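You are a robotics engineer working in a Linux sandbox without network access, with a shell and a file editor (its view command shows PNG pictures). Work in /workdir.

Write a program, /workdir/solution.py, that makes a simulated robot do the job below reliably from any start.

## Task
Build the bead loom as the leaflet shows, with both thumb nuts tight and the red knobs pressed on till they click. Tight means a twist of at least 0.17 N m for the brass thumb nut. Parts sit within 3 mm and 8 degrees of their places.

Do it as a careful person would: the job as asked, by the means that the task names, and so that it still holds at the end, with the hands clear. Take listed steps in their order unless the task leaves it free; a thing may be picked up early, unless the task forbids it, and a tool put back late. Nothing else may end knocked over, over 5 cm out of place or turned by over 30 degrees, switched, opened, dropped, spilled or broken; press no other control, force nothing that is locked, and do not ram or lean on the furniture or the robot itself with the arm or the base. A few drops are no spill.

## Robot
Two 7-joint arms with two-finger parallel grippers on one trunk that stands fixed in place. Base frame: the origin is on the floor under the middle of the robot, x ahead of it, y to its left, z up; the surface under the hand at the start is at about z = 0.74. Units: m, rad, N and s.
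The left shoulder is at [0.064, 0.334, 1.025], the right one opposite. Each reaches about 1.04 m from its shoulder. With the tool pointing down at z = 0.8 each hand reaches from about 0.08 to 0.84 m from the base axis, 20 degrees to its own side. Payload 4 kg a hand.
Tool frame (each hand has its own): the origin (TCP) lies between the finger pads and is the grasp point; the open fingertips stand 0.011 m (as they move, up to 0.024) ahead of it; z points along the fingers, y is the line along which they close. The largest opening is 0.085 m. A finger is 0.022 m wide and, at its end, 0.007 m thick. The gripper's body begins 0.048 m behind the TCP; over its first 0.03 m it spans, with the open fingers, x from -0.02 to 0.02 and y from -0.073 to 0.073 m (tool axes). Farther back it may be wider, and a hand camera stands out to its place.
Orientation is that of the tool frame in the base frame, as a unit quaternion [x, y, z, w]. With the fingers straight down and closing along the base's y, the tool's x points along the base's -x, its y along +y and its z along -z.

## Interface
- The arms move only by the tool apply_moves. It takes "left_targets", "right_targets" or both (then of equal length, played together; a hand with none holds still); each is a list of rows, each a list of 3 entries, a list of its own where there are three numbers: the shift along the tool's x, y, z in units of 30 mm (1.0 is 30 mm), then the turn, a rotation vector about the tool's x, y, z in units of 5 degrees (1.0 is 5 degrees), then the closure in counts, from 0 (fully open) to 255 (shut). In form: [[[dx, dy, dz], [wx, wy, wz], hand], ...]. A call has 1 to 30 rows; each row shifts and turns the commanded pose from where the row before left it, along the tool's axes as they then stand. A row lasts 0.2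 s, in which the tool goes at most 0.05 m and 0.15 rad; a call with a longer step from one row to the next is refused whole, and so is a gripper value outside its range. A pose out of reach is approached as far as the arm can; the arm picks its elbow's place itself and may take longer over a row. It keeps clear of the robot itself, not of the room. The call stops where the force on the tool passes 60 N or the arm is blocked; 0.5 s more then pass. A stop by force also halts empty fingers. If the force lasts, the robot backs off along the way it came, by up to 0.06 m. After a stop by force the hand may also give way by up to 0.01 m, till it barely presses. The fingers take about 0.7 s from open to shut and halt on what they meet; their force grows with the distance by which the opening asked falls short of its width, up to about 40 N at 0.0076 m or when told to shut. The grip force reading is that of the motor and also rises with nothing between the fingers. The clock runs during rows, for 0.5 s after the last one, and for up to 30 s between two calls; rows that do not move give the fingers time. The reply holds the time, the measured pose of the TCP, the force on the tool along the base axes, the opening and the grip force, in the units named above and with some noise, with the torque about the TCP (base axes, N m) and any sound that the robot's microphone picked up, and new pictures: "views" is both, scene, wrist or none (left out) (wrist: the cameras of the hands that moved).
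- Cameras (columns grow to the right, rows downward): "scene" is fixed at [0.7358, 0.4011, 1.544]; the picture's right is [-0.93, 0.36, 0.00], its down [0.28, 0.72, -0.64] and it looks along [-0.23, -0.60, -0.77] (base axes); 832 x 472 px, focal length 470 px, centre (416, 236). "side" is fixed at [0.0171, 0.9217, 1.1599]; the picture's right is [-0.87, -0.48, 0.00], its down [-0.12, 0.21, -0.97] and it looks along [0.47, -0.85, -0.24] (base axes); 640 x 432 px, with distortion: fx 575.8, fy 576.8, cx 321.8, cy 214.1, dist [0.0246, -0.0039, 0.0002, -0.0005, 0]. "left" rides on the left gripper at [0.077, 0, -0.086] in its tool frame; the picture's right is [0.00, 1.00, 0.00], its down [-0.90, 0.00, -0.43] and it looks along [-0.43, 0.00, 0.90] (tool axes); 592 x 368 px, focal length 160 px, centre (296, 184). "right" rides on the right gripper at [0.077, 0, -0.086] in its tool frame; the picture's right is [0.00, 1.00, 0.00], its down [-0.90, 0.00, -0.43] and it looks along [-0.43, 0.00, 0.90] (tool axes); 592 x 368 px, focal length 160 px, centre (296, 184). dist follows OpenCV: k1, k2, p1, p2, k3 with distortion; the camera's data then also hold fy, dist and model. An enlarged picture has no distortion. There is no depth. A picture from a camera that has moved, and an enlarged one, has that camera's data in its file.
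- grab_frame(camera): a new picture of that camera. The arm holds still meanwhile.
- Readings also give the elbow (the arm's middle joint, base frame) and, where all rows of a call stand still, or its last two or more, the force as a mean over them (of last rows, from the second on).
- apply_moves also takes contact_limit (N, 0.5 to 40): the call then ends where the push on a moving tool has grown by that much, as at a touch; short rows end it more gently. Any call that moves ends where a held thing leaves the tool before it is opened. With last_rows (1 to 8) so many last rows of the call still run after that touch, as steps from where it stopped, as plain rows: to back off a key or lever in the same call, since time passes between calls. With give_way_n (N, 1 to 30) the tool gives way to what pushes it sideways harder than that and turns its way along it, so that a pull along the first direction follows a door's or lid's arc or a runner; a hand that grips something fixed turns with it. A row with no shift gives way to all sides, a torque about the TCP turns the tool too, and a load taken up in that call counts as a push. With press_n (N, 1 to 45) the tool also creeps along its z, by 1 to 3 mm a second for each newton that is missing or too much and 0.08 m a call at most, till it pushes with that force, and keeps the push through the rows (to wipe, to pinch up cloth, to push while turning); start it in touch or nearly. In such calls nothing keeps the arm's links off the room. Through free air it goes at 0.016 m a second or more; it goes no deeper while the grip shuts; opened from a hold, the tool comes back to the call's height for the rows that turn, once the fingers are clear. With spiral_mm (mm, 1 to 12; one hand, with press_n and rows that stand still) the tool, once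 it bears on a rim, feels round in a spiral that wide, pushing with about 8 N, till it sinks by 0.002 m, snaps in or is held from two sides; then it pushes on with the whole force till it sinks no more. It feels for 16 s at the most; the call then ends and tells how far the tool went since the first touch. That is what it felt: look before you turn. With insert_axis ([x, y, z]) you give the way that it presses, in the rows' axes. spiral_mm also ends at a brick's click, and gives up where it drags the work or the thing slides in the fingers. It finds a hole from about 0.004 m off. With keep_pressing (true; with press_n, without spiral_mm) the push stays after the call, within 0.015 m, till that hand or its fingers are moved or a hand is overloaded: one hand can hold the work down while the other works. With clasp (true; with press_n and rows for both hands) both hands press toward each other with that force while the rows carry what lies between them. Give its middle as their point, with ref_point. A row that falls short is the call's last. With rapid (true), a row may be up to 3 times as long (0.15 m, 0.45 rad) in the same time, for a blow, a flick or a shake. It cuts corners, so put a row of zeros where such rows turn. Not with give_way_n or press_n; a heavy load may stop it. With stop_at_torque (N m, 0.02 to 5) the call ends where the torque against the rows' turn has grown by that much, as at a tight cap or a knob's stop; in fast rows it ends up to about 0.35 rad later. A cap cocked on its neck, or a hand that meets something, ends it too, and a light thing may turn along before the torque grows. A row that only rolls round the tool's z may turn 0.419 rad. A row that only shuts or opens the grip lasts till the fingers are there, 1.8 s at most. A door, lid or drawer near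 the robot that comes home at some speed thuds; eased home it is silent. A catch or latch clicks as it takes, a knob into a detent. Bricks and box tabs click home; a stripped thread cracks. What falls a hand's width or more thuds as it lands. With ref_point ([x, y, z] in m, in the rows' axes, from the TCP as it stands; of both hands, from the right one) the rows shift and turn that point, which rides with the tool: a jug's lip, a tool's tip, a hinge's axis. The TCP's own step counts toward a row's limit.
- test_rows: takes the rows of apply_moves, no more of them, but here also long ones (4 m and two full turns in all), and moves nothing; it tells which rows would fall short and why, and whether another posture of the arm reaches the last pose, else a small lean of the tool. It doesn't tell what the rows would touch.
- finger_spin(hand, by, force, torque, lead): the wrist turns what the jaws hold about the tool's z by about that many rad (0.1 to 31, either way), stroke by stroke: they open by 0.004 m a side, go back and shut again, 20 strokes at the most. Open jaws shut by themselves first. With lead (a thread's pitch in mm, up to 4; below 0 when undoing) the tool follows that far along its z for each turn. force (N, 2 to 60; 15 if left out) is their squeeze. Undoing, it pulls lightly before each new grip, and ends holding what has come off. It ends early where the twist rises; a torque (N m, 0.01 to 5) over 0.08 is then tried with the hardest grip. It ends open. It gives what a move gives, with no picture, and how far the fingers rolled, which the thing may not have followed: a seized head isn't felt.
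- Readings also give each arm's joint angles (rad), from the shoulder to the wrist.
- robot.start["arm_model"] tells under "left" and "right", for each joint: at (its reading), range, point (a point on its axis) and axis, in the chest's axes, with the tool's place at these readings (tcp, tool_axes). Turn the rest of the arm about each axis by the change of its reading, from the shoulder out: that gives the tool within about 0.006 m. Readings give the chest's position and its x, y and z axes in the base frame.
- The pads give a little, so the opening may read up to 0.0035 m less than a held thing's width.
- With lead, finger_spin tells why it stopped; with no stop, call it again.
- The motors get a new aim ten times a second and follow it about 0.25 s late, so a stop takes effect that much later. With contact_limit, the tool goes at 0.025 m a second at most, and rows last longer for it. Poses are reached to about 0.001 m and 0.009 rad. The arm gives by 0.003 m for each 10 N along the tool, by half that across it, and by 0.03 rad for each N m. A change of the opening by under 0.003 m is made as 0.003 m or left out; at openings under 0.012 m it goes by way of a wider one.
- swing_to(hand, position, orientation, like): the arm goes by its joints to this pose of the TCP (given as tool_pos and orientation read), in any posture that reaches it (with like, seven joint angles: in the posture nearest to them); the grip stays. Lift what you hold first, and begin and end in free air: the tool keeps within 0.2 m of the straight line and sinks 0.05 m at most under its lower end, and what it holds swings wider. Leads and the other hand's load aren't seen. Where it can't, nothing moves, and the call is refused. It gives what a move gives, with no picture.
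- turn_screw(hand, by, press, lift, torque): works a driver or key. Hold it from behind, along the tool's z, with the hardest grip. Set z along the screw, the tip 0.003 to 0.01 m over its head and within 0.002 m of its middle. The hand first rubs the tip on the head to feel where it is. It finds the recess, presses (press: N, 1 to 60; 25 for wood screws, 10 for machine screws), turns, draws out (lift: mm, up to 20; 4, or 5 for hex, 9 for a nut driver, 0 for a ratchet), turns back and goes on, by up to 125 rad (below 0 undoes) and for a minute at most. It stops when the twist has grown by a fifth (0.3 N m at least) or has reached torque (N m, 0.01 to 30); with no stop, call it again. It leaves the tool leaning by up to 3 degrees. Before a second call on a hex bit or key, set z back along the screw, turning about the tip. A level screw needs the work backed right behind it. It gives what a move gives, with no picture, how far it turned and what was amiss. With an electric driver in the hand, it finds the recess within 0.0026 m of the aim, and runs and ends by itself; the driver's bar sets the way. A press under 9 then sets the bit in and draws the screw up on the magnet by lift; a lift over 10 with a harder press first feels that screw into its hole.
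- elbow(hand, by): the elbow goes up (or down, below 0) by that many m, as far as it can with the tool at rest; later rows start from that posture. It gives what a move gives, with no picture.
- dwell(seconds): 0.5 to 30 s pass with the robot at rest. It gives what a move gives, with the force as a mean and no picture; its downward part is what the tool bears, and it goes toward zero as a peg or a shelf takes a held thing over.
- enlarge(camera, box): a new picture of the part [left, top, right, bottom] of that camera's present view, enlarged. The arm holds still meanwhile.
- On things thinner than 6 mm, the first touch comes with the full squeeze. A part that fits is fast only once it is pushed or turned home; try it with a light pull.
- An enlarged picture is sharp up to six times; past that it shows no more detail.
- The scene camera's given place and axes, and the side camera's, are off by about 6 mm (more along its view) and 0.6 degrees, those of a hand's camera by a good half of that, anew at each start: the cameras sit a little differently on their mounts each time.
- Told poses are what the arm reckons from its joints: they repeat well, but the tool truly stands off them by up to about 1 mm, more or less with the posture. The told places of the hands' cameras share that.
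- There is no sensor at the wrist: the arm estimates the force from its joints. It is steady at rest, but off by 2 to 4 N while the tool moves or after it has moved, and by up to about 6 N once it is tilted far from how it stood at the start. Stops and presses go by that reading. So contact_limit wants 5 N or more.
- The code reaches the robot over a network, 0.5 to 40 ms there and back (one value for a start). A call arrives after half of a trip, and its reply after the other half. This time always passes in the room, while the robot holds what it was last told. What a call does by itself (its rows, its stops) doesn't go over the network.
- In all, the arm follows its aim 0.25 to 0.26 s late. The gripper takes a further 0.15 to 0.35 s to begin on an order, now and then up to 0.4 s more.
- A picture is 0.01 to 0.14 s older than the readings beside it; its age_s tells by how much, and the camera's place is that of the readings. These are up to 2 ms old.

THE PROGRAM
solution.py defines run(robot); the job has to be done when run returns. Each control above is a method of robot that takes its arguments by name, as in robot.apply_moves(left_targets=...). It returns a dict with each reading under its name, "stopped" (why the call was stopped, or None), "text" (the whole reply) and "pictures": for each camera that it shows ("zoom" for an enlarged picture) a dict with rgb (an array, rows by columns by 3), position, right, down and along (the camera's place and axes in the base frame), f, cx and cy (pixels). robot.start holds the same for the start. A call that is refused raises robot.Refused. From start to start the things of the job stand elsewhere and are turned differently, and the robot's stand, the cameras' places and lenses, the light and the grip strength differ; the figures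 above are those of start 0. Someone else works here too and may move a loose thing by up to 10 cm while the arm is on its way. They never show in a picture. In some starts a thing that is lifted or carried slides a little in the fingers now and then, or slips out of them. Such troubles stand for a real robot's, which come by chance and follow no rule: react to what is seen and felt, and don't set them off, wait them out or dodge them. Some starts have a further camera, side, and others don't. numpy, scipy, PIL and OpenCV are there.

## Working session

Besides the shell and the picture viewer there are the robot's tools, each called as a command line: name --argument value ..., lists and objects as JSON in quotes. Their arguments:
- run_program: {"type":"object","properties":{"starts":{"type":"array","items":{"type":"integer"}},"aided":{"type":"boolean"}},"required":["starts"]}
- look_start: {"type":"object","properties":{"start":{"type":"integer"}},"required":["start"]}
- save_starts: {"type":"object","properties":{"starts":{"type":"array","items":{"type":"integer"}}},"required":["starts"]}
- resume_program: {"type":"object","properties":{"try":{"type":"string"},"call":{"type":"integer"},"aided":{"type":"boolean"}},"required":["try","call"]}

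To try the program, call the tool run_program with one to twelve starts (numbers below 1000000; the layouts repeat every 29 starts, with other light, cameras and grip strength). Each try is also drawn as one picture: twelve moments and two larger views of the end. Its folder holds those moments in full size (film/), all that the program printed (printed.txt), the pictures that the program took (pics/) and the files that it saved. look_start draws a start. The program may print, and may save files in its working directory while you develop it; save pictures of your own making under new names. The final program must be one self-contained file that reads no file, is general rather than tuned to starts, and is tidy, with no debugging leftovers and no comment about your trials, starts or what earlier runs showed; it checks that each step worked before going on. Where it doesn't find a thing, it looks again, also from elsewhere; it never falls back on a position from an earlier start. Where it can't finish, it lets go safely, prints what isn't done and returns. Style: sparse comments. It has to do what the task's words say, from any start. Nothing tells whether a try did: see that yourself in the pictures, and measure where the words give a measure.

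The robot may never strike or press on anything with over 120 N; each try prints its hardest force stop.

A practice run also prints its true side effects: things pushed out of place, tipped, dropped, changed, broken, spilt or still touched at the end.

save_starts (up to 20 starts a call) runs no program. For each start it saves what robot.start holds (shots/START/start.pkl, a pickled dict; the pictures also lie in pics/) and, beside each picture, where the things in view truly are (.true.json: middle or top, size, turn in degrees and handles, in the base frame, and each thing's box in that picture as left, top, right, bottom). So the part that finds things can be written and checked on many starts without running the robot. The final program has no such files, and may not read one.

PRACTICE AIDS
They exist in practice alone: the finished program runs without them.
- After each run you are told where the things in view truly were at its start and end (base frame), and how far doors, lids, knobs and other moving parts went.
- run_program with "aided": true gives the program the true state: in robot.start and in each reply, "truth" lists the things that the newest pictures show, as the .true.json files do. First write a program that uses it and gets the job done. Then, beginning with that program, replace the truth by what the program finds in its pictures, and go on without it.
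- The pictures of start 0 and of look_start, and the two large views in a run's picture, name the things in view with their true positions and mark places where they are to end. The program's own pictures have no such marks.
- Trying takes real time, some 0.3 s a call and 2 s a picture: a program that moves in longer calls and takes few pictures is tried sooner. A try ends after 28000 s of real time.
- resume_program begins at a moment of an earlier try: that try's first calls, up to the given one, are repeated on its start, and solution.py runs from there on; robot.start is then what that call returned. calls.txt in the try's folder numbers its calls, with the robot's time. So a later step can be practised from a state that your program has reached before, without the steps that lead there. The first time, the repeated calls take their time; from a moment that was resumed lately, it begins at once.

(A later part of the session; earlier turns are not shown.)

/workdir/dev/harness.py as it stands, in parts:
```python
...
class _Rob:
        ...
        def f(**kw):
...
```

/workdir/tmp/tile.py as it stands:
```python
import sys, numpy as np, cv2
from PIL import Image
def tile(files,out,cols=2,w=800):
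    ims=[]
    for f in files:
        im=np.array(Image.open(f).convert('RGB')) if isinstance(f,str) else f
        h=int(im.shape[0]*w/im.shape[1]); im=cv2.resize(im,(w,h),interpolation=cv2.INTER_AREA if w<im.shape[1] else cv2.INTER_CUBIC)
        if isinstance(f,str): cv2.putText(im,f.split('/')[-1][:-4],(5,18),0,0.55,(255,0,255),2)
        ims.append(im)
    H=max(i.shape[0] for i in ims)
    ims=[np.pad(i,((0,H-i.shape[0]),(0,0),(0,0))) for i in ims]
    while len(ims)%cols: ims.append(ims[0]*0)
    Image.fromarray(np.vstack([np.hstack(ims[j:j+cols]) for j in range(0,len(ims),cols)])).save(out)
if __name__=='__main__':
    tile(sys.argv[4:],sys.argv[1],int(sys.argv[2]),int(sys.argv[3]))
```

```bash
cd /workdir && cat src/i_build.py
```

```text
# ---------------------------------------------------------------- putting together

TWIST = 0.17
# A single reading of the twist can be far off, so the fewer agree, the higher they have to be.
MARGINS = (0.19, 0.07, 0.05, 0.04, 0.03, 0.025, 0.02)
PITCH = 1 * MM
TRIES = 9
SHIFTS = (0.0, 0.03, -0.03)


class Builder(Hands):
    def measure_held(self):
        """Finds how the part sits in the fingers. A slide down and a slide sideways look much alike,
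        so the sideways one has to fit better, and so has a swing."""
        def trial(steps, spread, doubt=0.0):
            start = search(thing.body, pose, shots, steps, about=pads)
            found, share, _ = fit(thing.body, start, shots, spread, about=pads)
            return share - min(doubt + 40 * norm((found - pose)[:2, 3]), 0.15), found

        arm, thing = self.right, self.right.load
        pose, most = arm.pose @ thing.in_hand, min((thing.height - thing.grip) / MM - 2, 30)
        pads = frame(carry(arm.pose, UP * 0.014), attitude(tilt_and_heading(arm.pose)[1]))
        shots = [arm.look([thing.corners(pose), thing.corners(pose) - UP * most * MM / 2], 0.012)]
        trials = [trial(sweep(y=span(1.5, 0.3), z=np.arange(-3, most, 0.3)), (0.02, 1, 1, 3, 0.2, 10)),
                  trial(sweep(span(4, 0.3), span(1.5, 0.3)), (1, 1, 0.2, 3, 1, 10))]
        if max(merit for merit, _ in trials) < 0.7:
            trials += [trial(sweep(span(8, 0.8), z=z + span(4, 1), pitch=span(200, 20)), (3, 1, 3, 3, 30, 10), 0.15)
                       for z in np.arange(-4, most, 8)]
        thing.in_hand = inv(arm.pose) @ max(trials, key=lambda t: t[0])[1]

    def measure_loom(self, x):
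        """Finds the loom again, from the stretch of its upper board round x."""
        arm, board = self.right, self.top_side()
        x = np.clip(x, -0.08, 0.08)
        stretches = [(x - 0.055, x + 0.055)] if abs(x) > 0.05 else [(-0.13, -0.03), (0.03, 0.13)]
        shots = [arm.look(carry(board.pose, list(itertools.product(xs, (-0.028, 0.028), (0.012,)))), 0.01)
                 for xs in stretches]
        about, steps = board.pose @ frame((x, 0, 0)), sweep(span(6, 0.75), span(6, 0.75), yaw=span(50, 10))
        if self.held_end:
            about = self.loom.pose @ seat("disc", self.held_end)
            steps = sweep(span(3.75, 0.75), span(3.75, 0.75), yaw=np.arange(-220, 50, 5))
            for shot in shots:
                shot.clear &= shot.past_fingers(self.left, 3 * MM)
        screens = self.screens(board)
        pose = search(board.body, board.pose, shots, steps, screens, about)
        pose, share, _ = fit(board.body, pose, shots, (5, 5, 0.15, 0.2, 0.2, 30), screens, about)
        if share < 0.42:
            raise Lost(board)
        self.note(board, pose)
        return shots

    def sight(self, kind, place):
        """The place in the base frame, from a close look at the hole, bolt or axle that the part has to meet."""
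        arm, mouth, pose = self.right, MOUTHS[kind], self.loom.pose @ frame((*place[:2, 3], 0))
        top = SEATS[kind][1] * MM
        spots = [(end * ROLLER[0] * MM, 0, top - 0.03) for end in ENDS] if kind == "plain" else [(0, 0, top)]
        shots = [arm.look(carry(pose, spot), 0.035) for spot in spots]
        screens = [(arm.load.body, arm.pose @ arm.load.in_hand)]
        seen = search(mouth, pose, shots, sweep(span(2, 0.25), span(2, 0.25)), screens)
        seen, share, _ = fit(mouth, seen, shots, (1, 1, 0.01, 0.01, 0.01, 5), screens, reaches=(4, 2))
        return (seen if share > 0.5 else pose) @ inv(pose) @ self.loom.pose @ place

    def placing(self, place):
        """The held part's seat on the loom, turned so that the hand has the most room there."""
        arm, thing = self.right, self.right.load
        relief, points = self.relief(TABLE + place[2, 3]), hand_points(thing.width + 0.01)
        options = [(0.02 / (relief.room(carry(T, points)) + 1e-4) + 0.1 * arm.twist(T) ** 2
                    + 0.2 * norm(turn_of(T[:3, :3] @ arm.pose[:3, :3].T)), yaw)
                   for yaw, T in self.ways_on(thing.kind, place, thing.in_hand)]
        if not options:
            raise Trouble(f"the {thing.name}'s place is out of reach")
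        return place @ flat(0, 0, 0, min(options)[1])

    def line_up(self, place):
        """Brings the held part's foot just over its place, and gives that place in the base frame."""
        arm, thing = self.right, self.right.load
        mouth = SEATS[thing.kind][1] * MM - place[2, 3]

        def hand(target, above):
            return shifted(target, UP * above) @ inv(thing.in_hand)

        high = OVER_ALL - TABLE - place[2, 3]
        over = hand(self.loom.pose @ place, high)
        asides = [end * 0.115 * over[:3, 1] for end in ENDS] if thing.body.slabs else [
            -(0.05 + 0.17 * min(0, over[2, 0])) * over[:3, 0]]
        self.travel(arm, min((shifted(over, aside * (1, 1, 0)) for aside in asides),
                             key=lambda T: abs(arm.stretch(T) - 0.45)))
        self.measure_held()
        self.measure_loom(place[0, 3])
        if not thing.body.slabs:
            back = -0.08 * max(0, over[2, 0] + 0.06) * unit(over[:3, 0] * (1, 1, 0))
            arm.go(shifted(hand(self.loom.pose @ place, high), back))
            arm.go(shifted(hand(self.loom.pose @ place, mouth + 0.035), back), 0.02, rest=2)
        target = self.sight(thing.kind, place)
        arm.go(hand(target, mouth + 0.025), 0.02, rest=2)
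        self.measure_held()
        tips = [(end * ROLLER[0] * MM, 0, 0) for end in ENDS] if thing.body.slabs else [(0, 0, 0)]
        arm.settle(hand(target, mouth + 0.004), carry(thing.in_hand, tips))
        return target

    def standoff(self, target):
        """How far the held part's underside is above its home, at its highest."""
        thing = self.right.load
        ends = [(end * ROLLER[0] * MM * len(thing.body.slabs), 0, 0) for end in ENDS]
        return carry(inv(target) @ self.right.pose @ thing.in_hand, ends)[:, 2].max()

    def peck(self, snags):
        """Lifts the held pin off the rim and moves it beside the spot where it has sunk deepest."""
        arm = self.right
        best = np.argmin([p[2] + 0.08 * MM * i for i, p in enumerate(snags)])
        aside = (0.6 + 0.3 * (len(snags) - best)) * MM * attitude(2.4 * len(snags))[:, 0]
        arm.follow([frame(p + UP * 0.003, arm.aim[:3, :3]) for p in (arm.at, snags[best] + aside)], 1)

    def slide_home(self, target):
        """Lowers the held part in short pushes, and feels round wherever it catches. A spiral would drag
        a pin over the bolted side and shake the combs out, so pins peck instead."""
        arm, thing = self.right, self.right.load
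        near, snags, pin = SEATS[thing.kind][3] * MM, [], thing.kind in PINNED
        for _ in range(24):
            left = self.standoff(target)
            if 0.045 < left < 0.1 and arm.lift(0.01 - left, 0.005, contact_limit=15):
                continue
            arm.lift(-np.clip(left + 0.003, 0.003, 0.008), 1.2 * MM, rest=1)
            if arm.at[2] - arm.aim[2, 3] < 1.8 * MM and self.standoff(target) > -0.008:
                continue
            arm.unload()
            if pin and self.standoff(target) > near and len(snags) % 3 == 0:
                self.measure_held()
            askew = tilt_of(arm.pose @ thing.in_hand) > 0.08
            if self.standoff(target) < near or askew or len(snags) == (12 if pin else 3):
                break
            snags.append(arm.at)
            if pin:
                self.peck(snags)
                continue
            arm.follow([], 3, press_n=10, spiral_mm=2 + len(snags), insert_axis=(-arm.aim[2, :3]).tolist())
            if left - self.standoff(target) < 0.002 and len(snags) > 1:
                break
        if not -0.002 < self.standoff(target) < near:
            self.measure_held()
        return -0.007 < self.standoff(target) < near + MM

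    def review(self):
        """Checks that no hole for a comb or roller shows dark and empty."""
        self.hover_across(self.loom.pose, 0.2, 0.077)
        self.right.jaws(OPEN)
        angles = np.linspace(0, 2 * np.pi, 16)
        ring = 0.013 * np.stack([np.cos(angles), np.sin(angles), 0 * angles], 1)
        for kind, (end, shot) in itertools.product(PINNED, zip(ENDS, self.measure_loom(0))):
            mouth = self.loom.pose @ seat(kind, end) @ frame(UP * 0.011)
            hole, wood = (shot.colours(shot.project(carry(mouth, P)))[:, 0] for P in (0.12 * ring, ring))
            if hole.mean() < 0.45 * np.median(wood):
                self.find(self.seated(kind, end))
                if not self.seated(kind, end):
                    raise Trouble(f"a {kind} has left its hole")
                self.seated(kind, end).done = True

    def put_on(self, kind, end):
        arm = self.right
        if not arm.load:
            if kind == "plain":
                self.review()
            self.fetch(kind)
        thing, place = arm.load, self.placing(seat(kind, end))
        target = self.line_up(place)
        if not self.slide_home(target):
            arm.lift(SEATS[kind][1] * MM + 0.01 - place[2, 3] - self.standoff(target), 0.003)
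            raise Trouble(f"the {thing.name} does not go home")
        thing.seat, thing.pose, thing.twists = place, self.loom.pose @ place, []
        self.let_go(arm)
        return thing

    def free_swing(self, nut):
        """The widest range of headings through which the hand can turn the nut."""
        arm, relief, points = self.right, self.relief(TABLE + nut.seat[2, 3] + 0.027), hand_points(nut.width + 0.01)
        headings = arm.bearing(nut.middle) + span(2.35, 0.094)
        free = [relief.room(carry(grasp_pose(nut, heading), points)) >= 0.01 for heading in headings]
        labels, count = ndimage.label(free)
        widest = max((headings[labels == label + 1] for label in range(count)), key=len, default=())
        if len(widest) < 12:
            raise Trouble("the hand has no room to turn the thumb nut")
        return widest[0], widest[-1]

    def measure_nut(self, nut):
        """Finds the nut on its bolt, and gives its height over the plain side."""
        arm = self.right
        self.measure_loom(nut.seat[0, 3])
        home, shots = self.loom.pose @ nut.seat, [arm.look(nut.corners(), 0.015)]
        pose = search(nut.body, home, shots, sweep(span(1, 0.25), span(1, 0.25), np.arange(-1, 11, 0.3)))
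        nut.pose, share, _ = fit(nut.body, pose, shots, (0.5, 0.5, 1, 0.1, 0.1, 0.1))
        if share < 0.3:
            raise Lost(nut)
        return nut.pose[2, 3] - home[2, 3]

    def grip_nut(self, nut):
        self.right.jaws(0)
        if abs(self.right.width - nut.width) > 0.004:
            raise Lost(nut)

    def run_down(self, nut, angle):
        arm = self.right
        self.grip_nut(nut)
        arm.lift(-0.003, 0.003)
        arm.spin(angle, 0.3)
        arm.unload()
        arm.jaws(nut.width + 0.01)

    def try_twist(self, nut, seated):
        """Turns the nut on a little, and gives the twist with which it resists. The torque reading wanders
        whenever the arm moves, so its zero is taken by opening the fingers."""
        arm = self.right
        self.grip_nut(nut)
        if not seated:
            arm.spin(0.6, 0.05, stop_at_torque=0.17)
        arm.spin(0.09 if seated else 0.06, 0.05)
        loaded = arm.torque[2]
        arm.jaws(nut.width + 0.01)
        return loaded - arm.torque[2]

    def tighten(self, nut):
        """Runs the nut down in long strokes and tightens it in short ones, while the left hand holds the loom."""
        def seated():
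            return max(nut.twists[-5:], default=0) > 0.11

        def tight():
            return any(twist > TWIST + margin for twist, margin in zip(sorted(nut.twists)[::-1], MARGINS))

        def turned():
            return (first + 0.1 - yaw_of(arm.aim)) % (2 * np.pi) - 0.1

        nut.pose = shifted(self.loom.pose @ nut.seat, UP * 0.007)
        self.hold_loom(nut.middle)
        arm, (last, first) = self.right, self.free_swing(nut)
        grip = grasp_pose(nut, first)
        self.travel(arm, shifted(grip, UP * 0.025))
        arm.jaws(nut.width + 0.01)
        for _ in range(4 + int(75 / (first - last))):
            gap = self.measure_nut(nut)
            if tight() and gap < 1.5 * MM:
                return self.release_loom()
            drift = grasp_pose(nut, first)[:3, 3] - grip[:3, 3]
            grip = shifted(grip, drift if norm(drift[:2]) > 2 * MM else UP * drift[2])
            arm.go(shifted(grip, UP * MM), 0.006, rest=1)
            free = 0 if nut.twists else 2 * np.pi * (gap - 0.6 * MM) / PITCH
            if free > 1:
                self.run_down(nut, min(free, first - last))
            while free <= 1 and not tight() and turned() < (0.5 if seated() else min(first - last - 0.6, 2.5)):
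                nut.twists.append(self.try_twist(nut, seated()))
            arm.lift(0.025, 0.01)
            arm.spin(-turned(), 0.41, rest=2)
        nut.twists.clear()
        raise Trouble("the thumb nut does not get tight")

    def press_on(self, knob):
        """Presses the knob with the shut fingers till it clicks."""
        arm, clicks = self.right, self.right.clicks
        home = self.fingertips_on(carry(self.loom.pose @ knob.seat, UP * knob.height))
        self.travel(arm, shifted(home, UP * 0.04))
        arm.jaws(0)
        arm.go(shifted(home, UP * 0.007), 0.01, rest=1)
        arm.press(53, 0.012, until=lambda: arm.clicks > clicks)
        arm.go(shifted(home, UP * 0.04), 0.006)
        if arm.clicks == clicks:
            self.measure_loom(knob.seat[0, 3])
            raise Lost(knob)

    def step(self, kind, end):
        clicks = self.right.clicks
        thing = self.seated(kind, end) or self.put_on(kind, end)
        if kind == "nut":
            self.tighten(thing)
        if kind == "knob" and self.right.clicks == clicks:
            self.press_on(thing)
        thing.done = True

    def take_in(self, trouble):
        """Marks what went astray."""
        arm = self.busy
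        if isinstance(trouble, Slipped):
            thing = arm.load
            thing.lost, thing.pose = True, arm.pose @ thing.in_hand
            arm.load = thing.in_hand = None
        if isinstance(trouble, Lost):
            trouble.thing.lost = (trouble.thing.rack or trouble.thing).lost = True

    def get_clear(self, keep):
        """Frees and raises the hand at work. It puts back what it holds, unless that is the kind to keep."""
        arm = self.busy
        if arm.cramped:
            arm.back_off()
            arm.raise_elbow()
        if not arm.load and arm.closure == 255 and arm.width > 0.005:
            arm.unload()
            arm.jaws(arm.width + 0.01)
        arm.lift(np.clip(OVER_ALL + 0.02 - arm.at[2], 0, 0.1), 0.01)
        if arm.cramped:
            self.park(arm)
        if self.held_end:
            self.release_loom()
        if arm.load and (arm.load.kind != keep or arm is self.left):
            self.set_down(arm, arm.load.pose)

    def prepare(self):
        self.park(self.right)
        for shift in SHIFTS:
            try:
                return self.take_stock(shift)
            except Trouble as error:
                trouble = error
        raise trouble

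    def undone(self):
        return [step for step in STEPS if not (self.seated(*step) and self.seated(*step).done)]

    def assemble(self):
        failures, trouble = collections.Counter(), None
        while self.undone():
            step = self.undone()[0]
            if failures[step] == TRIES:
                raise Trouble(str(trouble))
            try:
                if trouble:
                    regrip = failures[step] in ((5,) if step[0] in RACK_PLACES else (2, 5, 8))
                    self.get_clear(None if regrip else step[0])
                self.find_lost(step[0], SHIFTS[failures[step] // 2 % len(SHIFTS)])
                self.step(*step)
                trouble = None
            except (Trouble, self.robot.Refused) as error:
                trouble = error
                failures[step] += 1
                self.take_in(trouble)

    def finish(self):
        self.get_clear(None)
        self.park(self.busy)


def run(robot):
    builder = Builder(robot)
    try:
        builder.prepare()
        builder.assemble()
        twists = " and ".join(f"{max(builder.seated('nut', end).twists):.2f}" for end in ENDS)
        print(f"The loom is built. The nuts took {twists} N m, and both knobs clicked.")
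    except Exception as trouble:
        print(f"Stopped: {trouble}. Not done:", ", ".join(NAMES.get(kind, kind) for kind, _ in builder.undone()))
    try:
        builder.finish()
    except (Trouble, robot.Refused) as trouble:
        print(f"The hand is not parked: {trouble}.")
```

```bash
cd /workdir; ls runs/056_start147 runs/056_start147/pics | head -80; cat runs/056_start147/log.txt | head -60; cat tmp/load.py tmp/stock.py tmp/st.py tmp/ed.py
```

```text
runs/056_start147:
calls.txt
dbg_000_x_c35.jpg
dbg_001_x_c37.jpg
dbg_002_rack_c37.jpg
dbg_003_rack_c37.jpg
dbg_004_rack_c37.jpg
dbg_005_x_c68.jpg
dbg_006_x_c70.jpg
dbg_007_rack_c70.jpg
dbg_008_rack_c70.jpg
dbg_009_rack_c70.jpg
dbg_010_x_c101.jpg
dbg_011_x_c103.jpg
dbg_012_rack_c103.jpg
dbg_013_rack_c103.jpg
dbg_014_rack_c103.jpg
film
film.png
fits.pkl
log.txt
pics
printed.txt
solution.py

runs/056_start147/pics:
000_left.json
000_left.png
000_right.json
000_right.png
000_scene.json
000_scene.png
000_side.json
000_side.png
010_right.json
010_right.png
012_right.json
012_right.png
014_right.json
014_right.png
016_right.json
016_right.png
019_right.json
019_right.png
021_right.json
021_right.png
023_right.json
023_right.png
025_right.json
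025_right.png
028_right.json
028_right.png
030_right.json
030_right.png
032_right.json
032_right.png
034_right.json
034_right.png
037_right.json
037_right.png
039_right.json
039_right.png
042_zoom.json
042_zoom.png
044_zoom.json
044_zoom.png
048_right.json
048_right.png
051_right.json
051_right.png
053_right.json
053_right.png
055_right.json
055_right.png
057_right.json
057_right.png
060_right.json
060_right.png
062_right.json
062_right.png
[0] prepare
[0]  park right
[2]  take_stock 0
[2]   scan 0
[2]    park left
[33]   read_side [ 832.5 -335.   740. ] yaw 91.2 ax [0. 0.]
[33]    hover_across [ 832.5 -335.   740. ] yaw 91.2 ax [0. 0.] 0.24 0.04
[35]    fit x #0 share 0.45 n 220 [ 820.8 -336.3  752.9] yaw 90.0 ax [ 0. -0.] d [-1.01 -0.29  0.95] [ 0. -0.  8.]
[35]   read_side [ 827.5 -255.   740. ] yaw 93.2 ax [0. 0.]
[35]    hover_across [ 827.5 -255.   740. ] yaw 93.2 ax [0. 0.] 0.24 0.04
[37]    fit x #1 share 0.34 n 220 [ 820.1 -254.5  752.8] yaw 90.4 ax [-0.  0.] d [ 0.9  -0.07  0.78] [-0.  0. -4.]
[37]   fit rack #2 share 0.78 n 659 [ 578.8 -455.7  739.2] yaw 176.3 ax [-0.  0.] d [ 1.19 -1.22 -0.77] [0. 0. 7.]
[37]   fit rack #3 share 0.80 n 630 [541.4 -29.5 738.3] yaw 9.7 ax [-0.  0.] d [ 0.08 -0.44 -1.7 ] [-0. -0. -2.]
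[37]   fit rack #4 share 0.62 n 635 [ 604.8 -457.4  739.5] yaw -3.4 ax [-0.  0.] d [ 1.25 -0.03 -0.47] [ -0.  -0. -37.]
[37]   !!! Trouble a bolted side was not found
[37]  take_stock 0.03
[37]   scan 0.03
[66]   read_side [ 830. -325.  740.] yaw 91.2 ax [0. 0.]
[66]    hover_across [ 830. -325.  740.] yaw 91.2 ax [0. 0.] 0.24 0.04
[68]    fit x #5 share 0.47 n 220 [ 818.  -334.1  738.5] yaw 89.9 ax [ 0. -0.] d [ 0.19  0.21 -1.5 ] [ 0. -0.  8.]
[68]   read_side [ 827.5 -245.   740. ] yaw 91.2 ax [0. 0.]
[68]    hover_across [ 827.5 -245.   740. ] yaw 91.2 ax [0. 0.] 0.24 0.04
[70]    fit x #6 share 0.41 n 220 [ 818.8 -257.4  744.4] yaw 90.0 ax [-0.  0.] d [-0.18 -0.03 -1.59] [-0.  0. -6.]
[70]   fit rack #7 share 0.89 n 640 [ 578.7 -455.8  739.2] yaw 176.4 ax [0. 0.] d [ 1.38  0.36 -0.78] [ 0. -0.  9.]
[70]   fit rack #8 share 0.83 n 640 [541.3 -29.9 739.2] yaw 9.7 ax [0. 0.] d [-0.04  0.92 -0.83] [-0.  0. 16.]
[70]   fit rack #9 share 0.59 n 129 [631.  348.3 740.2] yaw 88.0 ax [-0.  0.] d [-1.42  1.77  0.18] [-0.  0. 36.]
[70]   !!! Trouble a bolted side was not found
[70]  take_stock -0.03
[70]   scan -0.03
[99]   read_side [ 835.  -327.5  740. ] yaw 91.2 ax [0. 0.]
[99]    hover_across [ 835.  -327.5  740. ] yaw 91.2 ax [0. 0.] 0.24 0.04
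[101]    fit x #10 share 0.23 n 220 [ 822.6 -339.5  732. ] yaw 93.6 ax [0. 0.] d [ 0.34  0.59 -2.04] [ 0.  0. -4.]
[101]   read_side [ 830.  -247.5  740. ] yaw 93.2 ax [0. 0.]
[101]    hover_across [ 830.  -247.5  740. ] yaw 93.2 ax [0. 0.] 0.24 0.04
[103]    fit x #11 share 0.41 n 220 [ 819.6 -255.1  749.8] yaw 90.3 ax [-0.  0.] d [ 0.44  0.33 -2.21] [ 0.  0. -5.]
[103]   fit rack #12 share 0.88 n 555 [ 579.6 -455.9  739.7] yaw 176.5 ax [0. 0.] d [-1.44  0.39 -0.26] [ 0. -0. -1.]
[103]   fit rack #13 share 0.93 n 659 [540.6 -29.8 739.4] yaw 9.7 ax [-0.  0.] d [-0.3  -1.04 -0.64] [ -0.  -0. -13.]
[103]   fit rack #14 share 0.68 n 544 [ 601.2 -457.2  739.9] yaw -3.3 ax [-0.  0.] d [-1.28  0.98 -0.12] [ -0.  -0. -46.]
[103]   !!! Trouble a bolted side was not found
[103] finish
[103]  get_clear None
[104]  park right
import glob,pickle,sys,time
sys.path.append('/workdir/tmp')
from tile import tile
for f in sorted(glob.glob('/workdir/src/[a-y]_*.py')): exec(compile(open(f).read(),f,'exec'))
np.set_printoptions(suppress=True,linewidth=200,precision=3)
class FA:
    def __init__(s): s.mount=np.eye(4);s.calibrated=False;s.width=0.0852;s.white=np.ones(3)
def loadsv(f):
    V,T,C=pickle.load(open(f,'rb'));a=FA();S=[];Z=[]
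    for p,R,q,c in V: a.pose=frame(p,R);S.append(Shot(c,a))
    for p,R,q,c,zs in C: a.pose=frame(p,R);Z.append([Shot(z,a) for z in zs])
    return a,S,T,Z
import json
def runshots(run, kind='right', first=1, count=14):
    st=pickle.load(open('/workdir/shots/0/start.pkl','rb')); p=st['pictures']['right']
    a=FA(); a.pose=frame(st['right_tool_pos'],Rotation.from_quat(st['right_orientation']).as_matrix()); a.white=np.full(3,190.)
    cam=inv(a.pose)@Shot(p,a).told; S=[]
    for f in sorted(glob.glob(f'/workdir/runs/{run}/pics/*_{kind}.json'),key=lambda f:int(f.split('/')[-1].split('_')[0]))[first:first+count]:
        c=json.load(open(f)); c['rgb']=cv2.imread(f[:-4]+'png')[...,::-1]
        a.pose=Shot(c,a).told@inv(cam); S.append(Shot(c,a))
    return a,S
def fitshots(rec):
    S=[]
    for d in rec['shots']:
        a=FA(); a.mount,a.white,a.width,a.pose,a.calibrated=d['mount'],d['white'],d['width'],d['tool'],True
        T=d['told']; S.append(Shot(dict(rgb=cv2.imdecode(d['jpg'],1),f=d['f'],cx=d['centre'][0]+.5,cy=d['centre'][1]+.5,position=T[:3,3],right=T[:3,0],down=T[:3,1],along=T[:3,2]),a))
    return S
exec(open('tmp/st.py').read())
from lay import truth
for r in sys.argv[1:]:
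    b=restore(None,f'runs/{r}/state_*_prepare.pkl'); a,S=runshots(r); a.mount=b.right.mount; a.white=b.right.white
    sv=Survey(S,np.zeros(GRID,bool)); T=truth(int(r.split('start')[1])%29); H=ndimage.grey_closing(sv.heights(),9); o=[]
    for kind,colour in COLOURS.items():
        found=[(score,*sv.refine(Thing(kind,pose))) for score,pose in sv.rounds(colour,SIZES[kind][0]/2,SIZES[kind][1])]
        o.append(kind)
        for s,m,p in sorted(found,key=lambda f:-f[0]*f[1])[:4]:
            ok=min(norm(p[:2,3]-t['centre'][:2]) for t in T if kind in t['name'])<.012
            if ok or s*m>.05: o.append('%s%.2f,%.2f,h%d'%('*' if ok else '',s,m,H[cell(p[:2,3])]*1000))
    print(r[4:],*o,flush=True)
exec(open('/workdir/tmp/load.py').read())
import gzip
_h=open('/workdir/dev/harness.py').read()
_N=[0]
exec(_h[_h.index('def restore'):_h.index('for _n, _f in list')])
exec(_h[_h.index('def ps'):_h.index('class _Rob')])
def edit(p,*pairs):
    p='/workdir/'+p; s=open(p).read()
    for a,b in pairs:
        assert s.count(a)==1,(p,a,s.count(a)); s=s.replace(a,b)
    open(p,'w').write(s)
def between(p,a,b,new):
    p='/workdir/'+p; s=open(p).read(); i=s.index(a); j=s.index(b,i+1) if b else len(s)
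    open(p,'w').write(s[:i]+new+s[j:])
```

```bash
cd /workdir && cat dev/harness.py; cat mk.sh; cat dev/r.py
```

```text
# ================= DEV HARNESS
import pickle, time, traceback, functools, sys
_FITS = []; _DROP = {}; _DROPS = collections.Counter(); _RNG = np.random.default_rng(); _B = [None]; _STACK = []
np.set_printoptions(suppress=True, linewidth=200, precision=2)
_LOG = open('log.txt', 'w'); _N = [0]; _D = [0]; _T0 = time.time(); _IND = [0]; _SUM = []; _LOST = [0]
def log(*a):
    print(f'[{_N[0]}]' + ' ' * _IND[0], *a, file=_LOG, flush=True)
def ps(T):
    return f'{(T[:3,3]*1000).round(1)} yaw {np.degrees(yaw_of(T)):.1f} ax {(T[:2,2]*1000).round(0)}'
class _Rob:
    def __init__(s, r): s._r = r; s.start = r.start; s.Refused = r.Refused; s.truth = []
    def maybe_drop(s, kw):
        b = _B[0]; side = 'left' if 'left_targets' in kw else 'right'; arm = getattr(b, side); rows = kw[side + '_targets']
        if not arm.load: s.fuse = None; return
        if vars(s).get('fuse') is None:
            n = _DROPS[arm.load]; s.fuse = _RNG.choice([_RNG.integers(2, 8), _RNG.integers(5, 45), _RNG.integers(5, 45)]) if _RNG.random() < _DROP.get(arm.load.kind, 0) * 0.25 ** n else 1e9
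        if len(kw) > 1 or 'slide_home' in _STACK: return
        s.fuse -= len(rows)
        if s.fuse >= 0: return
        k = max(1, len(rows) + s.fuse); s.fuse = 1e9; _DROPS[arm.load] += 1
        wide = int(255 * (1 - (arm.load.width + 0.008) / OPEN)); still = [[0, 0, 0], [0, 0, 0]]
        s._r.apply_moves(**{side + '_targets': (rows[:max(0, k - 3)] + [r[:2] + [wide] for r in rows[max(0, k - 3):k]] + [still + [wide]] * 3)[:30]})
        r = s._r.apply_moves(**{side + '_targets': [still + [255]] * 2}); _N[0] += 1
        r['stopped'] = 'DROPPED; the commanded pose is now the measured one'; r['text'] += '\n' + r['stopped']
        return r
    def __getattr__(s, k):
        if k.startswith('_'): raise AttributeError(k)
        def f(**kw):
            _N[0] += 1
            r = s.maybe_drop(kw) if k == 'apply_moves' and _DROP else None
            r = r or getattr(s._r, k)(**kw)
            if r.get('truth'): s.truth = r['truth']; s.truths = (vars(s).get('truths', []) + [s.truth])[-4:]
            if k not in ('enlarge', 'grab_frame'):
                side = 'left' if 'left_targets' in kw else 'right'
                ex = [l for l in r['text'].split('\n') if not l.startswith(('left_', 'right_', 'chest', 'time')) and 'joints allow' not in l and 'stops so far' not in l]
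                opt = {a: b for a, b in kw.items() if 'targets' not in a and 'axis' not in a}
                if (ex and k != 'elbow') or r['stopped']:
                    log('  >', k, opt, ex, 't', r.get('time'), r.get(side + '_tool_pos'), 'F', r.get(side + '_wrist_force'), 'T', r.get(side + '_ft_torque'), 'w', r.get(side + '_grip_width'))
            return r
        return f
def _pack(shots): return [dict(f=s.f, centre=s.centre, told=s.told, tool=s.tool, width=s.width, mount=s.arm.mount, white=s.arm.white, jpg=cv2.imencode('.jpg', s.rgb.astype(np.uint8), [1, 97, cv2.IMWRITE_JPEG_SAMPLING_FACTOR, cv2.IMWRITE_JPEG_SAMPLING_FACTOR_444])[1]) for s in shots]
_si = Shot.__init__
def _shot_init(s, picture, arm):
    _si(s, picture, arm); s.width = arm.width
Shot.__init__ = _shot_init
_fit = fit
def fit(body, pose, shots, spread, screens=(), about=None, reaches=(6, 3, 2)):
    out = _fit(body, pose, shots, spread, screens, about, reaches)
    if sys._getframe(1).f_code.co_name == 'refine': return out
    _FITS.append(dict(n=_D[0], call=_N[0], kind=next((k for k, b in BODIES.items() if b is body), 'x'), start=pose, pose=out[0], share=out[1], by=sys._getframe(1).f_code.co_name,
                      shots=_pack(shots)))
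    name = next((k for k, b in BODIES.items() if b is body), 'x')
    d = inv(pose) @ out[0]
    log('fit', name, f'#{_D[0]} share {out[1]:.2f} n', sum(len(t.P) for t in out[2]), ps(out[0]), 'd', d[:3, 3] * 1000, (turn_of(d[:3, :3]) * 1000).round(0))
    ims = []
    for s in shots:
        im = cv2.resize(s.rgb.astype(np.uint8), None, fx=2, fy=2, interpolation=cv2.INTER_CUBIC)
        for t in out[2]:
            if t.shot is s:
                for u, m, w in zip(s.project(carry(out[0], t.P)), t.miss(out[0]), t.weight):
                    cv2.circle(im, tuple(int(v) for v in (u + .5) * 2), 1, (0, 255, 0) if abs(m) < 1 and w > .45 else (255, 0, 255), -1)
        ims.append(im)
    cv2.imwrite(f'dbg_{_D[0]:03d}_{name}_c{_N[0]}.jpg', np.vstack(ims)[..., ::-1], [1, 80]); _D[0] += 1
    return out
def _short(a):
    if isinstance(a, Thing): return a.kind + str((a.middle * 1000).round(0)) + ('' if a.pose[2, 2] > .999 else str(a.pose[:3, 2].round(2)))
    if isinstance(a, Arm): return a.side
    if isinstance(a, Survey) or (isinstance(a, list) and a and not isinstance(a[0], float)): return ''
    if isinstance(a, np.ndarray): return ps(a) if a.shape == (4, 4) else '..'
    if isinstance(a, (tuple, list)): return '(' + ','.join(_short(x) for x in a[:6]) + ')'
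    if isinstance(a, float): return f'{a:.4g}'
    return str(a)[:30]
def _wrap(cls, name):
    f = getattr(cls, name)
    def g(self, *a, **k):
        name == 'best_way' or log(name, *[_short(x) for x in a]); _IND[0] += 1; _STACK.append(name)
        if cls is not Arm: _B[0] = self
        if name == 'find': _save(self, 'find')
        try:
            r = f(self, *a, **k)
        except Trouble as e:
            if not hasattr(e, 'seen'):
                e.seen = 1; _LOST[0] += name == 'find'; log('!!!', type(e).__name__, e); _SUM.append(f'{_N[0]}:{name}:{str(e)[:60]}')
            if _LOST[0] > 2: raise RuntimeError('abort')
            raise
        finally: _IND[0] -= 1; _STACK.pop()
        if name == 'settle':
            log(' miss', ((carry(a[0], a[1]) - carry(self.pose, a[1])) * 1000).round(2).tolist(), 'rot', (turn_of(a[0][:3, :3] @ self.pose[:3, :3].T) * 1000).round(0), 'F', self.force)
        elif name in ('measure_held', 'pick') and self.busy.load:
            log(' in_hand', ps(self.busy.load.in_hand), 'w', self.busy.width)
        elif name == 'hold_loom':
            log(' left', self.left.joints, self.left.width, self.left.force)
        elif name == 'calibrate':
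            log(' mount', self.right.mount[:3, 3] * 1000, turn_of(self.right.mount[:3, :3]) * 1000)
        elif name == 'look_around':
            cv2.imwrite(f'dbg_{_D[0]:03d}_around_c{_N[0]}.jpg', np.vstack([np.hstack([s.rgb.astype(np.uint8) for s in r.shots[i:i + 2]]) for i in (0, 2)])[..., ::-1], [1, 85]); _D[0] += 1
            _FITS.append(dict(n=_D[0], call=_N[0], kind='x', by='around', shots=_pack(r.shots)))
            log(' truth', *sorted({f"{t['name'].split()[1]}{[round(v * 1000) for v in t['centre']]}t{t.get('tilt', 0):.0f}" for ts in vars(self.robot).get('truths', []) for t in ts if norm(a[0][:2] - t['centre'][:2]) < a[1] and ' ' in t['name']}))
        elif name in ('measure_loom', 'scan', 'leads'): pass
        elif r is not None: log(' ->', _short(r))
        if name == 'take_stock':
            for t in self.things: log('   ', t.kind, ps(t.pose))
        if name in ('prepare', 'put_on', 'step', 'fetch', 'take_in'): _save(self, name)
        return r
    setattr(cls, name, g)
def _save(b, name):
    th = b.things
    ix = lambda t: th.index(t) if t in th else None
    st = {k: v for k, v in vars(b).items() if not isinstance(v, (Arm, Thing)) and k not in ('things', 'robot') and not callable(v)}
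    st['scenery'] = st['scenery'].astype(np.float16)
    import gzip
    pickle.dump(dict(st=st, things=[{k: (ix(v) if k == 'rack' else v) for k, v in vars(t).items() if k != 'body'} for t in th], loom=ix(b.loom), busy=b.busy.side,
        arms={a.side: {k: (ix(v) if k == 'load' else v) for k, v in vars(a).items() if k != 'robot'} for a in (b.left, b.right)}), gzip.open(f'state_{_N[0]:04d}_{name}.pkl', 'wb'))
def restore(robot, path):
    import gzip, glob
    path = sorted(glob.glob(path))[-1]
    d = pickle.load(gzip.open(path)); b = Builder.__new__(Builder); vars(b).update(d['st']); b.scenery = b.scenery.astype(np.float32); b.robot = robot
    b.things = [Thing(t['kind'], t['pose']) for t in d['things']]
    for t, s in zip(b.things, d['things']):
        vars(t).update(s); t.rack = None if s['rack'] is None else b.things[s['rack']]
        t.width, t.height, t.grip = SIZES[t.kind]
    b.loom = b.things[d['loom']]
    for k, v in d['arms'].items():
        a = Arm.__new__(Arm); vars(a).update(v); a.robot = robot; setattr(b, k, a); a.load = None if a.load is None else b.things[a.load]
    b.busy = getattr(b, d['busy'])
    if not hasattr(b, 'clutter'):
        b.clutter, b.loom_held = np.zeros(GRID, bool), False
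        for a in (b.left, b.right): a.limits, a.cramped = np.array([2.2, 1.95, 2.4]), False
    for a in (b.left, b.right): a.trail = vars(a).get('trail', [a.pose])
    if not hasattr(b, 'held_end'): b.held_end = 0
    _N[0] = int(path.split('state_')[1][:4])
    return b
for _n, _f in list((n, c) for c in Builder.__mro__[:-1] for n, f in vars(c).items() if callable(f) and not isinstance(f, staticmethod)):
    if _n not in ('__init__', 'loose', 'heights', 'screens', 'build', 'standoff', 'travel', 'note', 'top_side', 'persist', 'useful_grasp', 'grasps', 'free_spots', 'guesses', 'vacant', 'board_guesses', 'round_guesses', 'post_guesses', 'set_scenery', 'seated', 'in_place', 'supports', 'riders', 'relief', 'landings', 'undone', 'assemble', 'any_grasps', 'holds', 'ways_on', 'handiest', 'grip_nut', 'grip', 'set_clutter', 'find_lost'): _wrap(_f, _n)
_wrap(Arm, 'settle')
_run = run
def main(robot): _run(robot)
def run(robot):
    try: main(_Rob(robot))
    except Exception: log(traceback.format_exc()); print(traceback.format_exc().strip().split('\n')[-1][-100:])
    pickle.dump(_FITS, open('fits.pkl', 'wb'))
    print('real', round(time.time() - _T0), 's;', _SUM)
#!/bin/bash
cd /workdir
cat src/[a-y]_*.py > solution.py
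if [ "$1" != final ]; then cat dev/harness.py $1 >> solution.py; fi
python3 -m py_compile solution.py
_CASES = [('046_start125/state_0278_find', 13)]
def main(robot):
    c, n = min(_CASES, key=lambda c: norm(restore(robot, f'/workdir/runs/{c[0]}.pkl').right.at - robot.start['right_tool_pos']))
    b = restore(robot, f'/workdir/runs/{c}.pkl'); STEPS[n:] = []
    b.clutter = ndimage.binary_dilation(ndimage.binary_opening(ndimage.binary_erosion(b.clutter, iterations=3), np.ones((17, 17))) | (b.scenery > 0.03), iterations=3)
    b.get_clear(None)
    b.assemble()
    b.finish()
```

```bash
cd /workdir && python3 tmp/tile.py tmp/a.png 2 760 runs/056_start147/pics/000_scene.png runs/056_start147/pics/025_right.png runs/056_start147/pics/034_right.png runs/056_start147/pics/039_right.png
```

```text
(no output)
```

View /workdir/tmp/a.png

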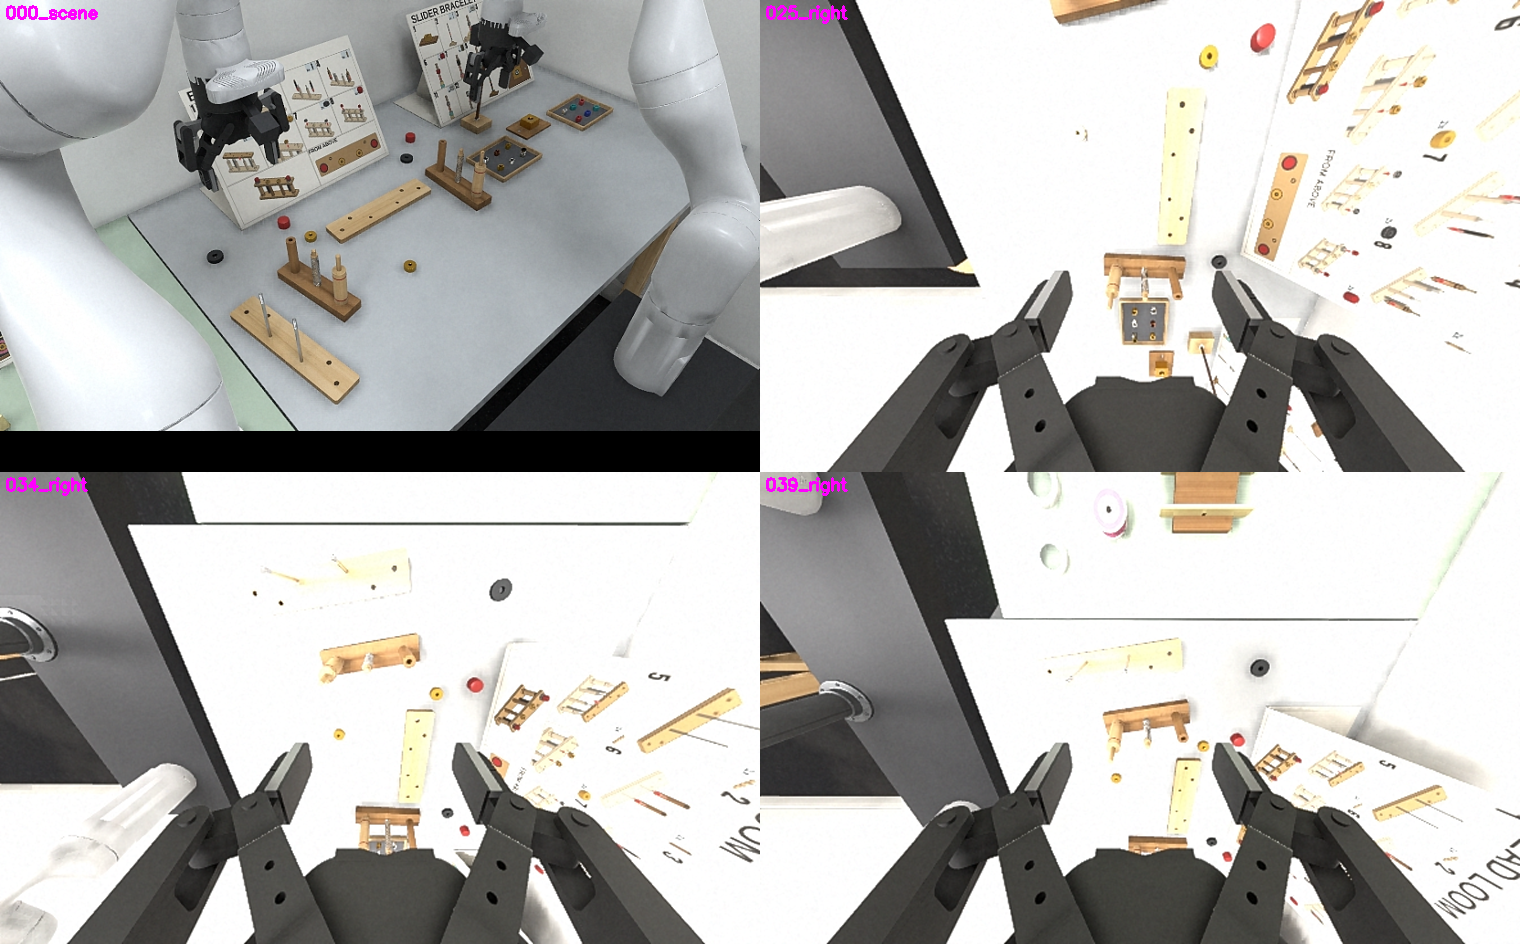

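```bash
cd /workdir && ls runs/056_start147/pics/*zoom.png; python3 tmp/tile.py tmp/a.png 3 560 runs/056_start147/pics/000_left.png runs/056_start147/pics/000_right.png runs/056_start147/pics/000_side.png runs/056_start147/pics/042_zoom.png runs/056_start147/pics/044_zoom.png runs/056_start147/pics/010_right.png; cat runs/056_start147/pics/042_zoom.json
```

```text
runs/056_start147/pics/042_zoom.png
runs/056_start147/pics/044_zoom.png
runs/056_start147/pics/081_zoom.png
runs/056_start147/pics/083_zoom.png
runs/056_start147/pics/119_zoom.png
runs/056_start147/pics/121_zoom.png
{"position": [0.8508, -0.3348, 1.0804], "right": [0.0196, -0.9998, 0.0038], "down": [-0.9701, -0.0181, 0.2419], "along": [-0.2416, -0.0084, -0.9703], "f": 623.6, "cx": 300.7, "cy": 307.6, "age_s": 0.086}
```

View /workdir/tmp/a.png

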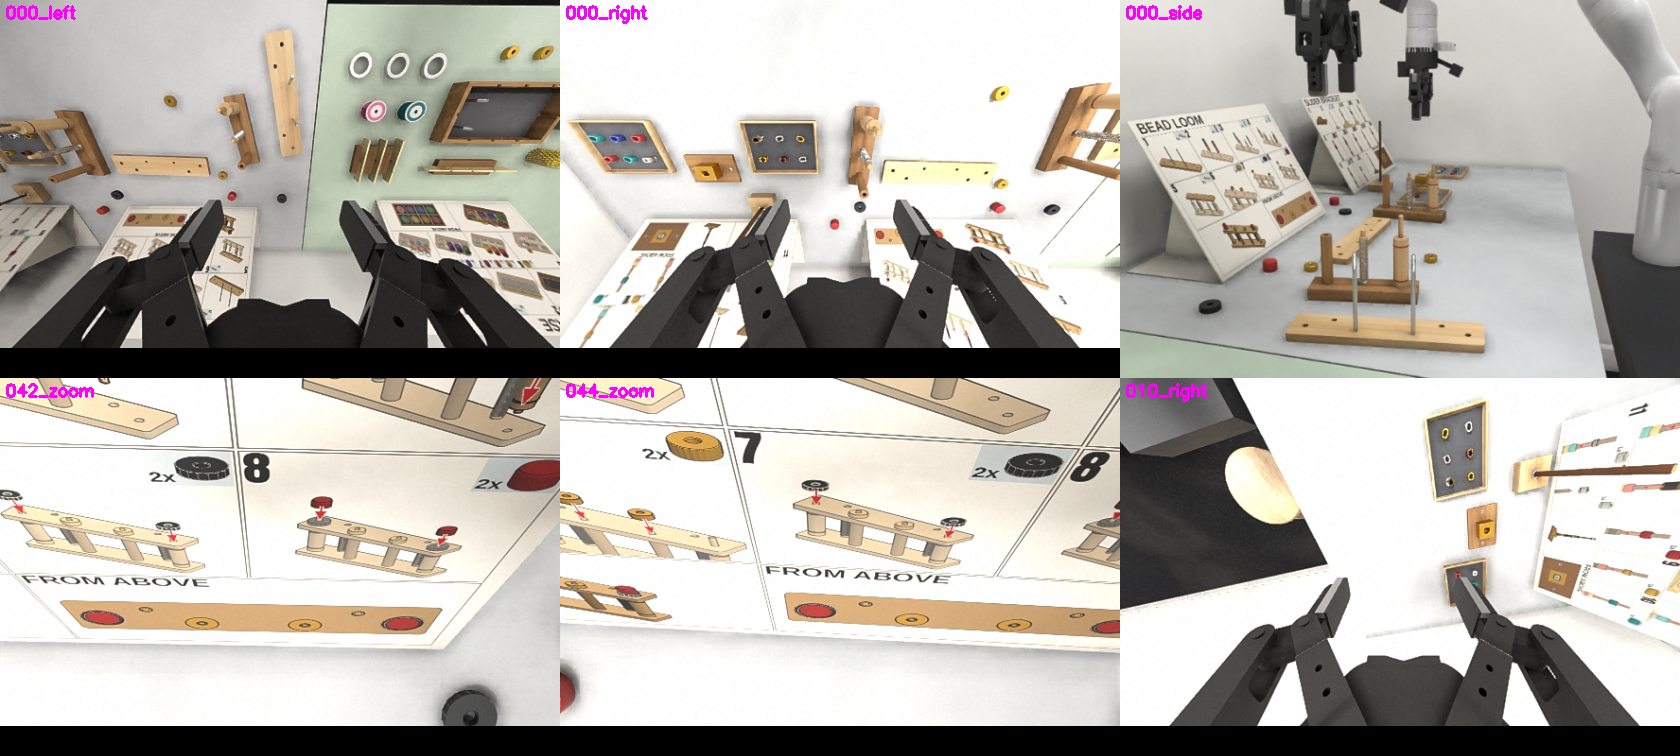

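```bash
cd /workdir && cat > tmp/expo.py <<'E'
import glob,cv2,numpy as np,json,sys
np.set_printoptions(suppress=True,linewidth=200,precision=0)
for r in sorted(glob.glob('runs/05[46]_*')):
    W=sorted(glob.glob(r+'/pics/*_right.png'))[:15]; Z=sorted(glob.glob(r+'/pics/*_zoom.png'),key=lambda f:int(f.split('/')[-1].split('_')[0]))
    if not W: continue
    w=[cv2.imread(f) for f in W]; z=[cv2.imread(f) for f in Z[:60]]
    fing=[im[330:360,270:320].mean() for im in w]
    print(r[5:], 'finger',np.round([min(fing),max(fing)]),'wide mean',np.round(np.percentile([im.mean() for im in w],[0,50,100])),'sat%',np.round(np.percentile([100*(im.min(2)>248).mean() for im in w],[0,50,100])),'zoom mean',np.round(np.percentile([im.mean() for im in z],[0,50,100])),'sat%',np.round(np.percentile([100*(im.min(2)>248).mean() for im in z],[0,50,100])))
E
python3 tmp/expo.py
```

```text
054_start136 finger [40. 47.] wide mean [140. 148. 159.] sat% [0. 0. 4.] zoom mean [ 86. 135. 177.] sat% [0. 0. 0.]
054_start137 finger [37. 55.] wide mean [136. 149. 174.] sat% [ 0.  0. 17.] zoom mean [ 88. 162. 207.] sat% [0. 0. 0.]
054_start138 finger [33. 46.] wide mean [132. 140. 145.] sat% [0. 0. 0.] zoom mean [ 76. 119. 173.] sat% [0. 0. 0.]
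054_start139 finger [23. 39.] wide mean [106. 114. 130.] sat% [0. 0. 0.] zoom mean [ 59. 106. 128.] sat% [0. 0. 0.]
054_start140 finger [30. 41.] wide mean [116. 135. 152.] sat% [0. 0. 0.] zoom mean [ 77. 116. 151.] sat% [0. 0. 0.]
054_start141 finger [25. 46.] wide mean [119. 129. 154.] sat% [0. 0. 1.] zoom mean [ 62. 111. 146.] sat% [0. 0. 0.]
054_start142 finger [34. 50.] wide mean [126. 139. 159.] sat% [0. 0. 0.] zoom mean [ 85. 120. 154.] sat% [0. 0. 0.]
054_start143 finger [32. 52.] wide mean [144. 157. 169.] sat% [ 0.  1. 15.] zoom mean [ 98. 142. 190.] sat% [0. 0. 5.]
054_start144 finger [39. 58.] wide mean [135. 158. 176.] sat% [ 0.  2. 13.] zoom mean [ 96. 140. 189.] sat% [0. 0. 0.]
054_start154 finger [31. 60.] wide mean [136. 159. 174.] sat% [ 0.  0. 23.] zoom mean [ 97. 144. 185.] sat% [0. 0. 0.]
056_start145 finger [32. 50.] wide mean [123. 148. 168.] sat% [ 0.  0. 13.] zoom mean [103. 154. 191.] sat% [0. 0. 2.]
056_start146 finger [38. 56.] wide mean [136. 154. 169.] sat% [ 0.  0. 18.] zoom mean [ 97. 128. 153.] sat% [0. 0. 0.]
056_start147 finger [53. 79.] wide mean [177. 193. 203.] sat% [46. 52. 59.] zoom mean [213. 221. 226.] sat% [20. 35. 41.]
056_start148 finger [24. 49.] wide mean [122. 138. 153.] sat% [0. 0. 3.] zoom mean [ 94. 126. 157.] sat% [0. 0. 0.]
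056_start149 finger [31. 48.] wide mean [114. 131. 159.] sat% [0. 0. 2.] zoom mean [ 85. 123. 172.] sat% [0. 0. 0.]
056_start150 finger [30. 41.] wide mean [119. 131. 143.] sat% [0. 0. 0.] zoom mean [ 69. 115. 149.] sat% [0. 0. 0.]
056_start151 finger [34. 57.] wide mean [124. 146. 175.] sat% [ 0.  0. 19.] zoom mean [101. 145. 182.] sat% [0. 0. 1.]
056_start152 finger [31. 47.] wide mean [124. 136. 149.] sat% [0. 0. 0.] zoom mean [ 72. 120. 160.] sat% [0. 0. 0.]
056_start153 finger [41. 52.] wide mean [142. 150. 159.] sat% [0. 0. 5.] zoom mean [ 95. 142. 173.] sat% [0. 0. 0.]
056_start155 finger [32. 54.] wide mean [120. 137. 177.] sat% [ 0.  0. 14.] zoom mean [ 77. 153. 199.] sat% [0. 0. 0.]
```

save_starts --starts '[1000,1001,1002,1003,1004,1005,1006,1007,1008,1009,1010,1011,1012,1013,1014,1015,1016,1017,1018,1019]'

```text
shots/1000: start.pkl, pics/000_scene.true.json, pics/000_right.true.json, pics/000_left.true.json, pics/000_side.true.json
shots/1001: start.pkl, pics/000_scene.true.json, pics/000_right.true.json, pics/000_left.true.json, pics/000_side.true.json
shots/1002: start.pkl, pics/000_scene.true.json, pics/000_right.true.json, pics/000_left.true.json, pics/000_side.true.json
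shots/1003: start.pkl, pics/000_scene.true.json, pics/000_right.true.json, pics/000_left.true.json, pics/000_side.true.json
shots/1004: start.pkl, pics/000_scene.true.json, pics/000_right.true.json, pics/000_left.true.json, pics/000_side.true.json
shots/1005: start.pkl, pics/000_scene.true.json, pics/000_right.true.json, pics/000_left.true.json, pics/000_side.true.json
shots/1006: start.pkl, pics/000_scene.true.json, pics/000_right.true.json, pics/000_left.true.json, pics/000_side.true.json
shots/1007: start.pkl, pics/000_scene.true.json, pics/000_right.true.json, pics/000_left.true.json, pics/000_side.true.json
shots/1008: start.pkl, pics/000_scene.true.json, pics/000_right.true.json, pics/000_left.true.json, pics/000_side.true.json
shots/1009: start.pkl, pics/000_scene.true.json, pics/000_right.true.json, pics/000_left.true.json, pics/000_side.true.json
shots/1010: start.pkl, pics/000_scene.true.json, pics/000_right.true.json, pics/000_left.true.json, pics/000_side.true.json
shots/1011: start.pkl, pics/000_scene.true.json, pics/000_right.true.json, pics/000_left.true.json, pics/000_side.true.json
shots/1012: start.pkl, pics/000_scene.true.json, pics/000_right.true.json, pics/000_left.true.json, pics/000_side.true.json
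shots/1013: start.pkl, pics/000_scene.true.json, pics/000_right.true.json, pics/000_left.true.json, pics/000_side.true.json
shots/1014: start.pkl, pics/000_scene.true.json, pics/000_right.true.json, pics/000_left.true.json, pics/000_side.true.json
shots/1015: start.pkl, pics/000_scene.true.json, pics/000_right.true.json, pics/000_left.true.json, pics/000_side.true.json
shots/1016: start.pkl, pics/000_scene.true.json, pics/000_right.true.json, pics/000_left.true.json, pics/000_side.true.json
shots/1017: start.pkl, pics/000_scene.true.json, pics/000_right.true.json, pics/000_left.true.json, pics/000_side.true.json
shots/1018: start.pkl, pics/000_scene.true.json, pics/000_right.true.json, pics/000_left.true.json, pics/000_side.true.json
shots/1019: start.pkl, pics/000_scene.true.json, pics/000_right.true.json, pics/000_left.true.json, pics/000_side.true.json
```

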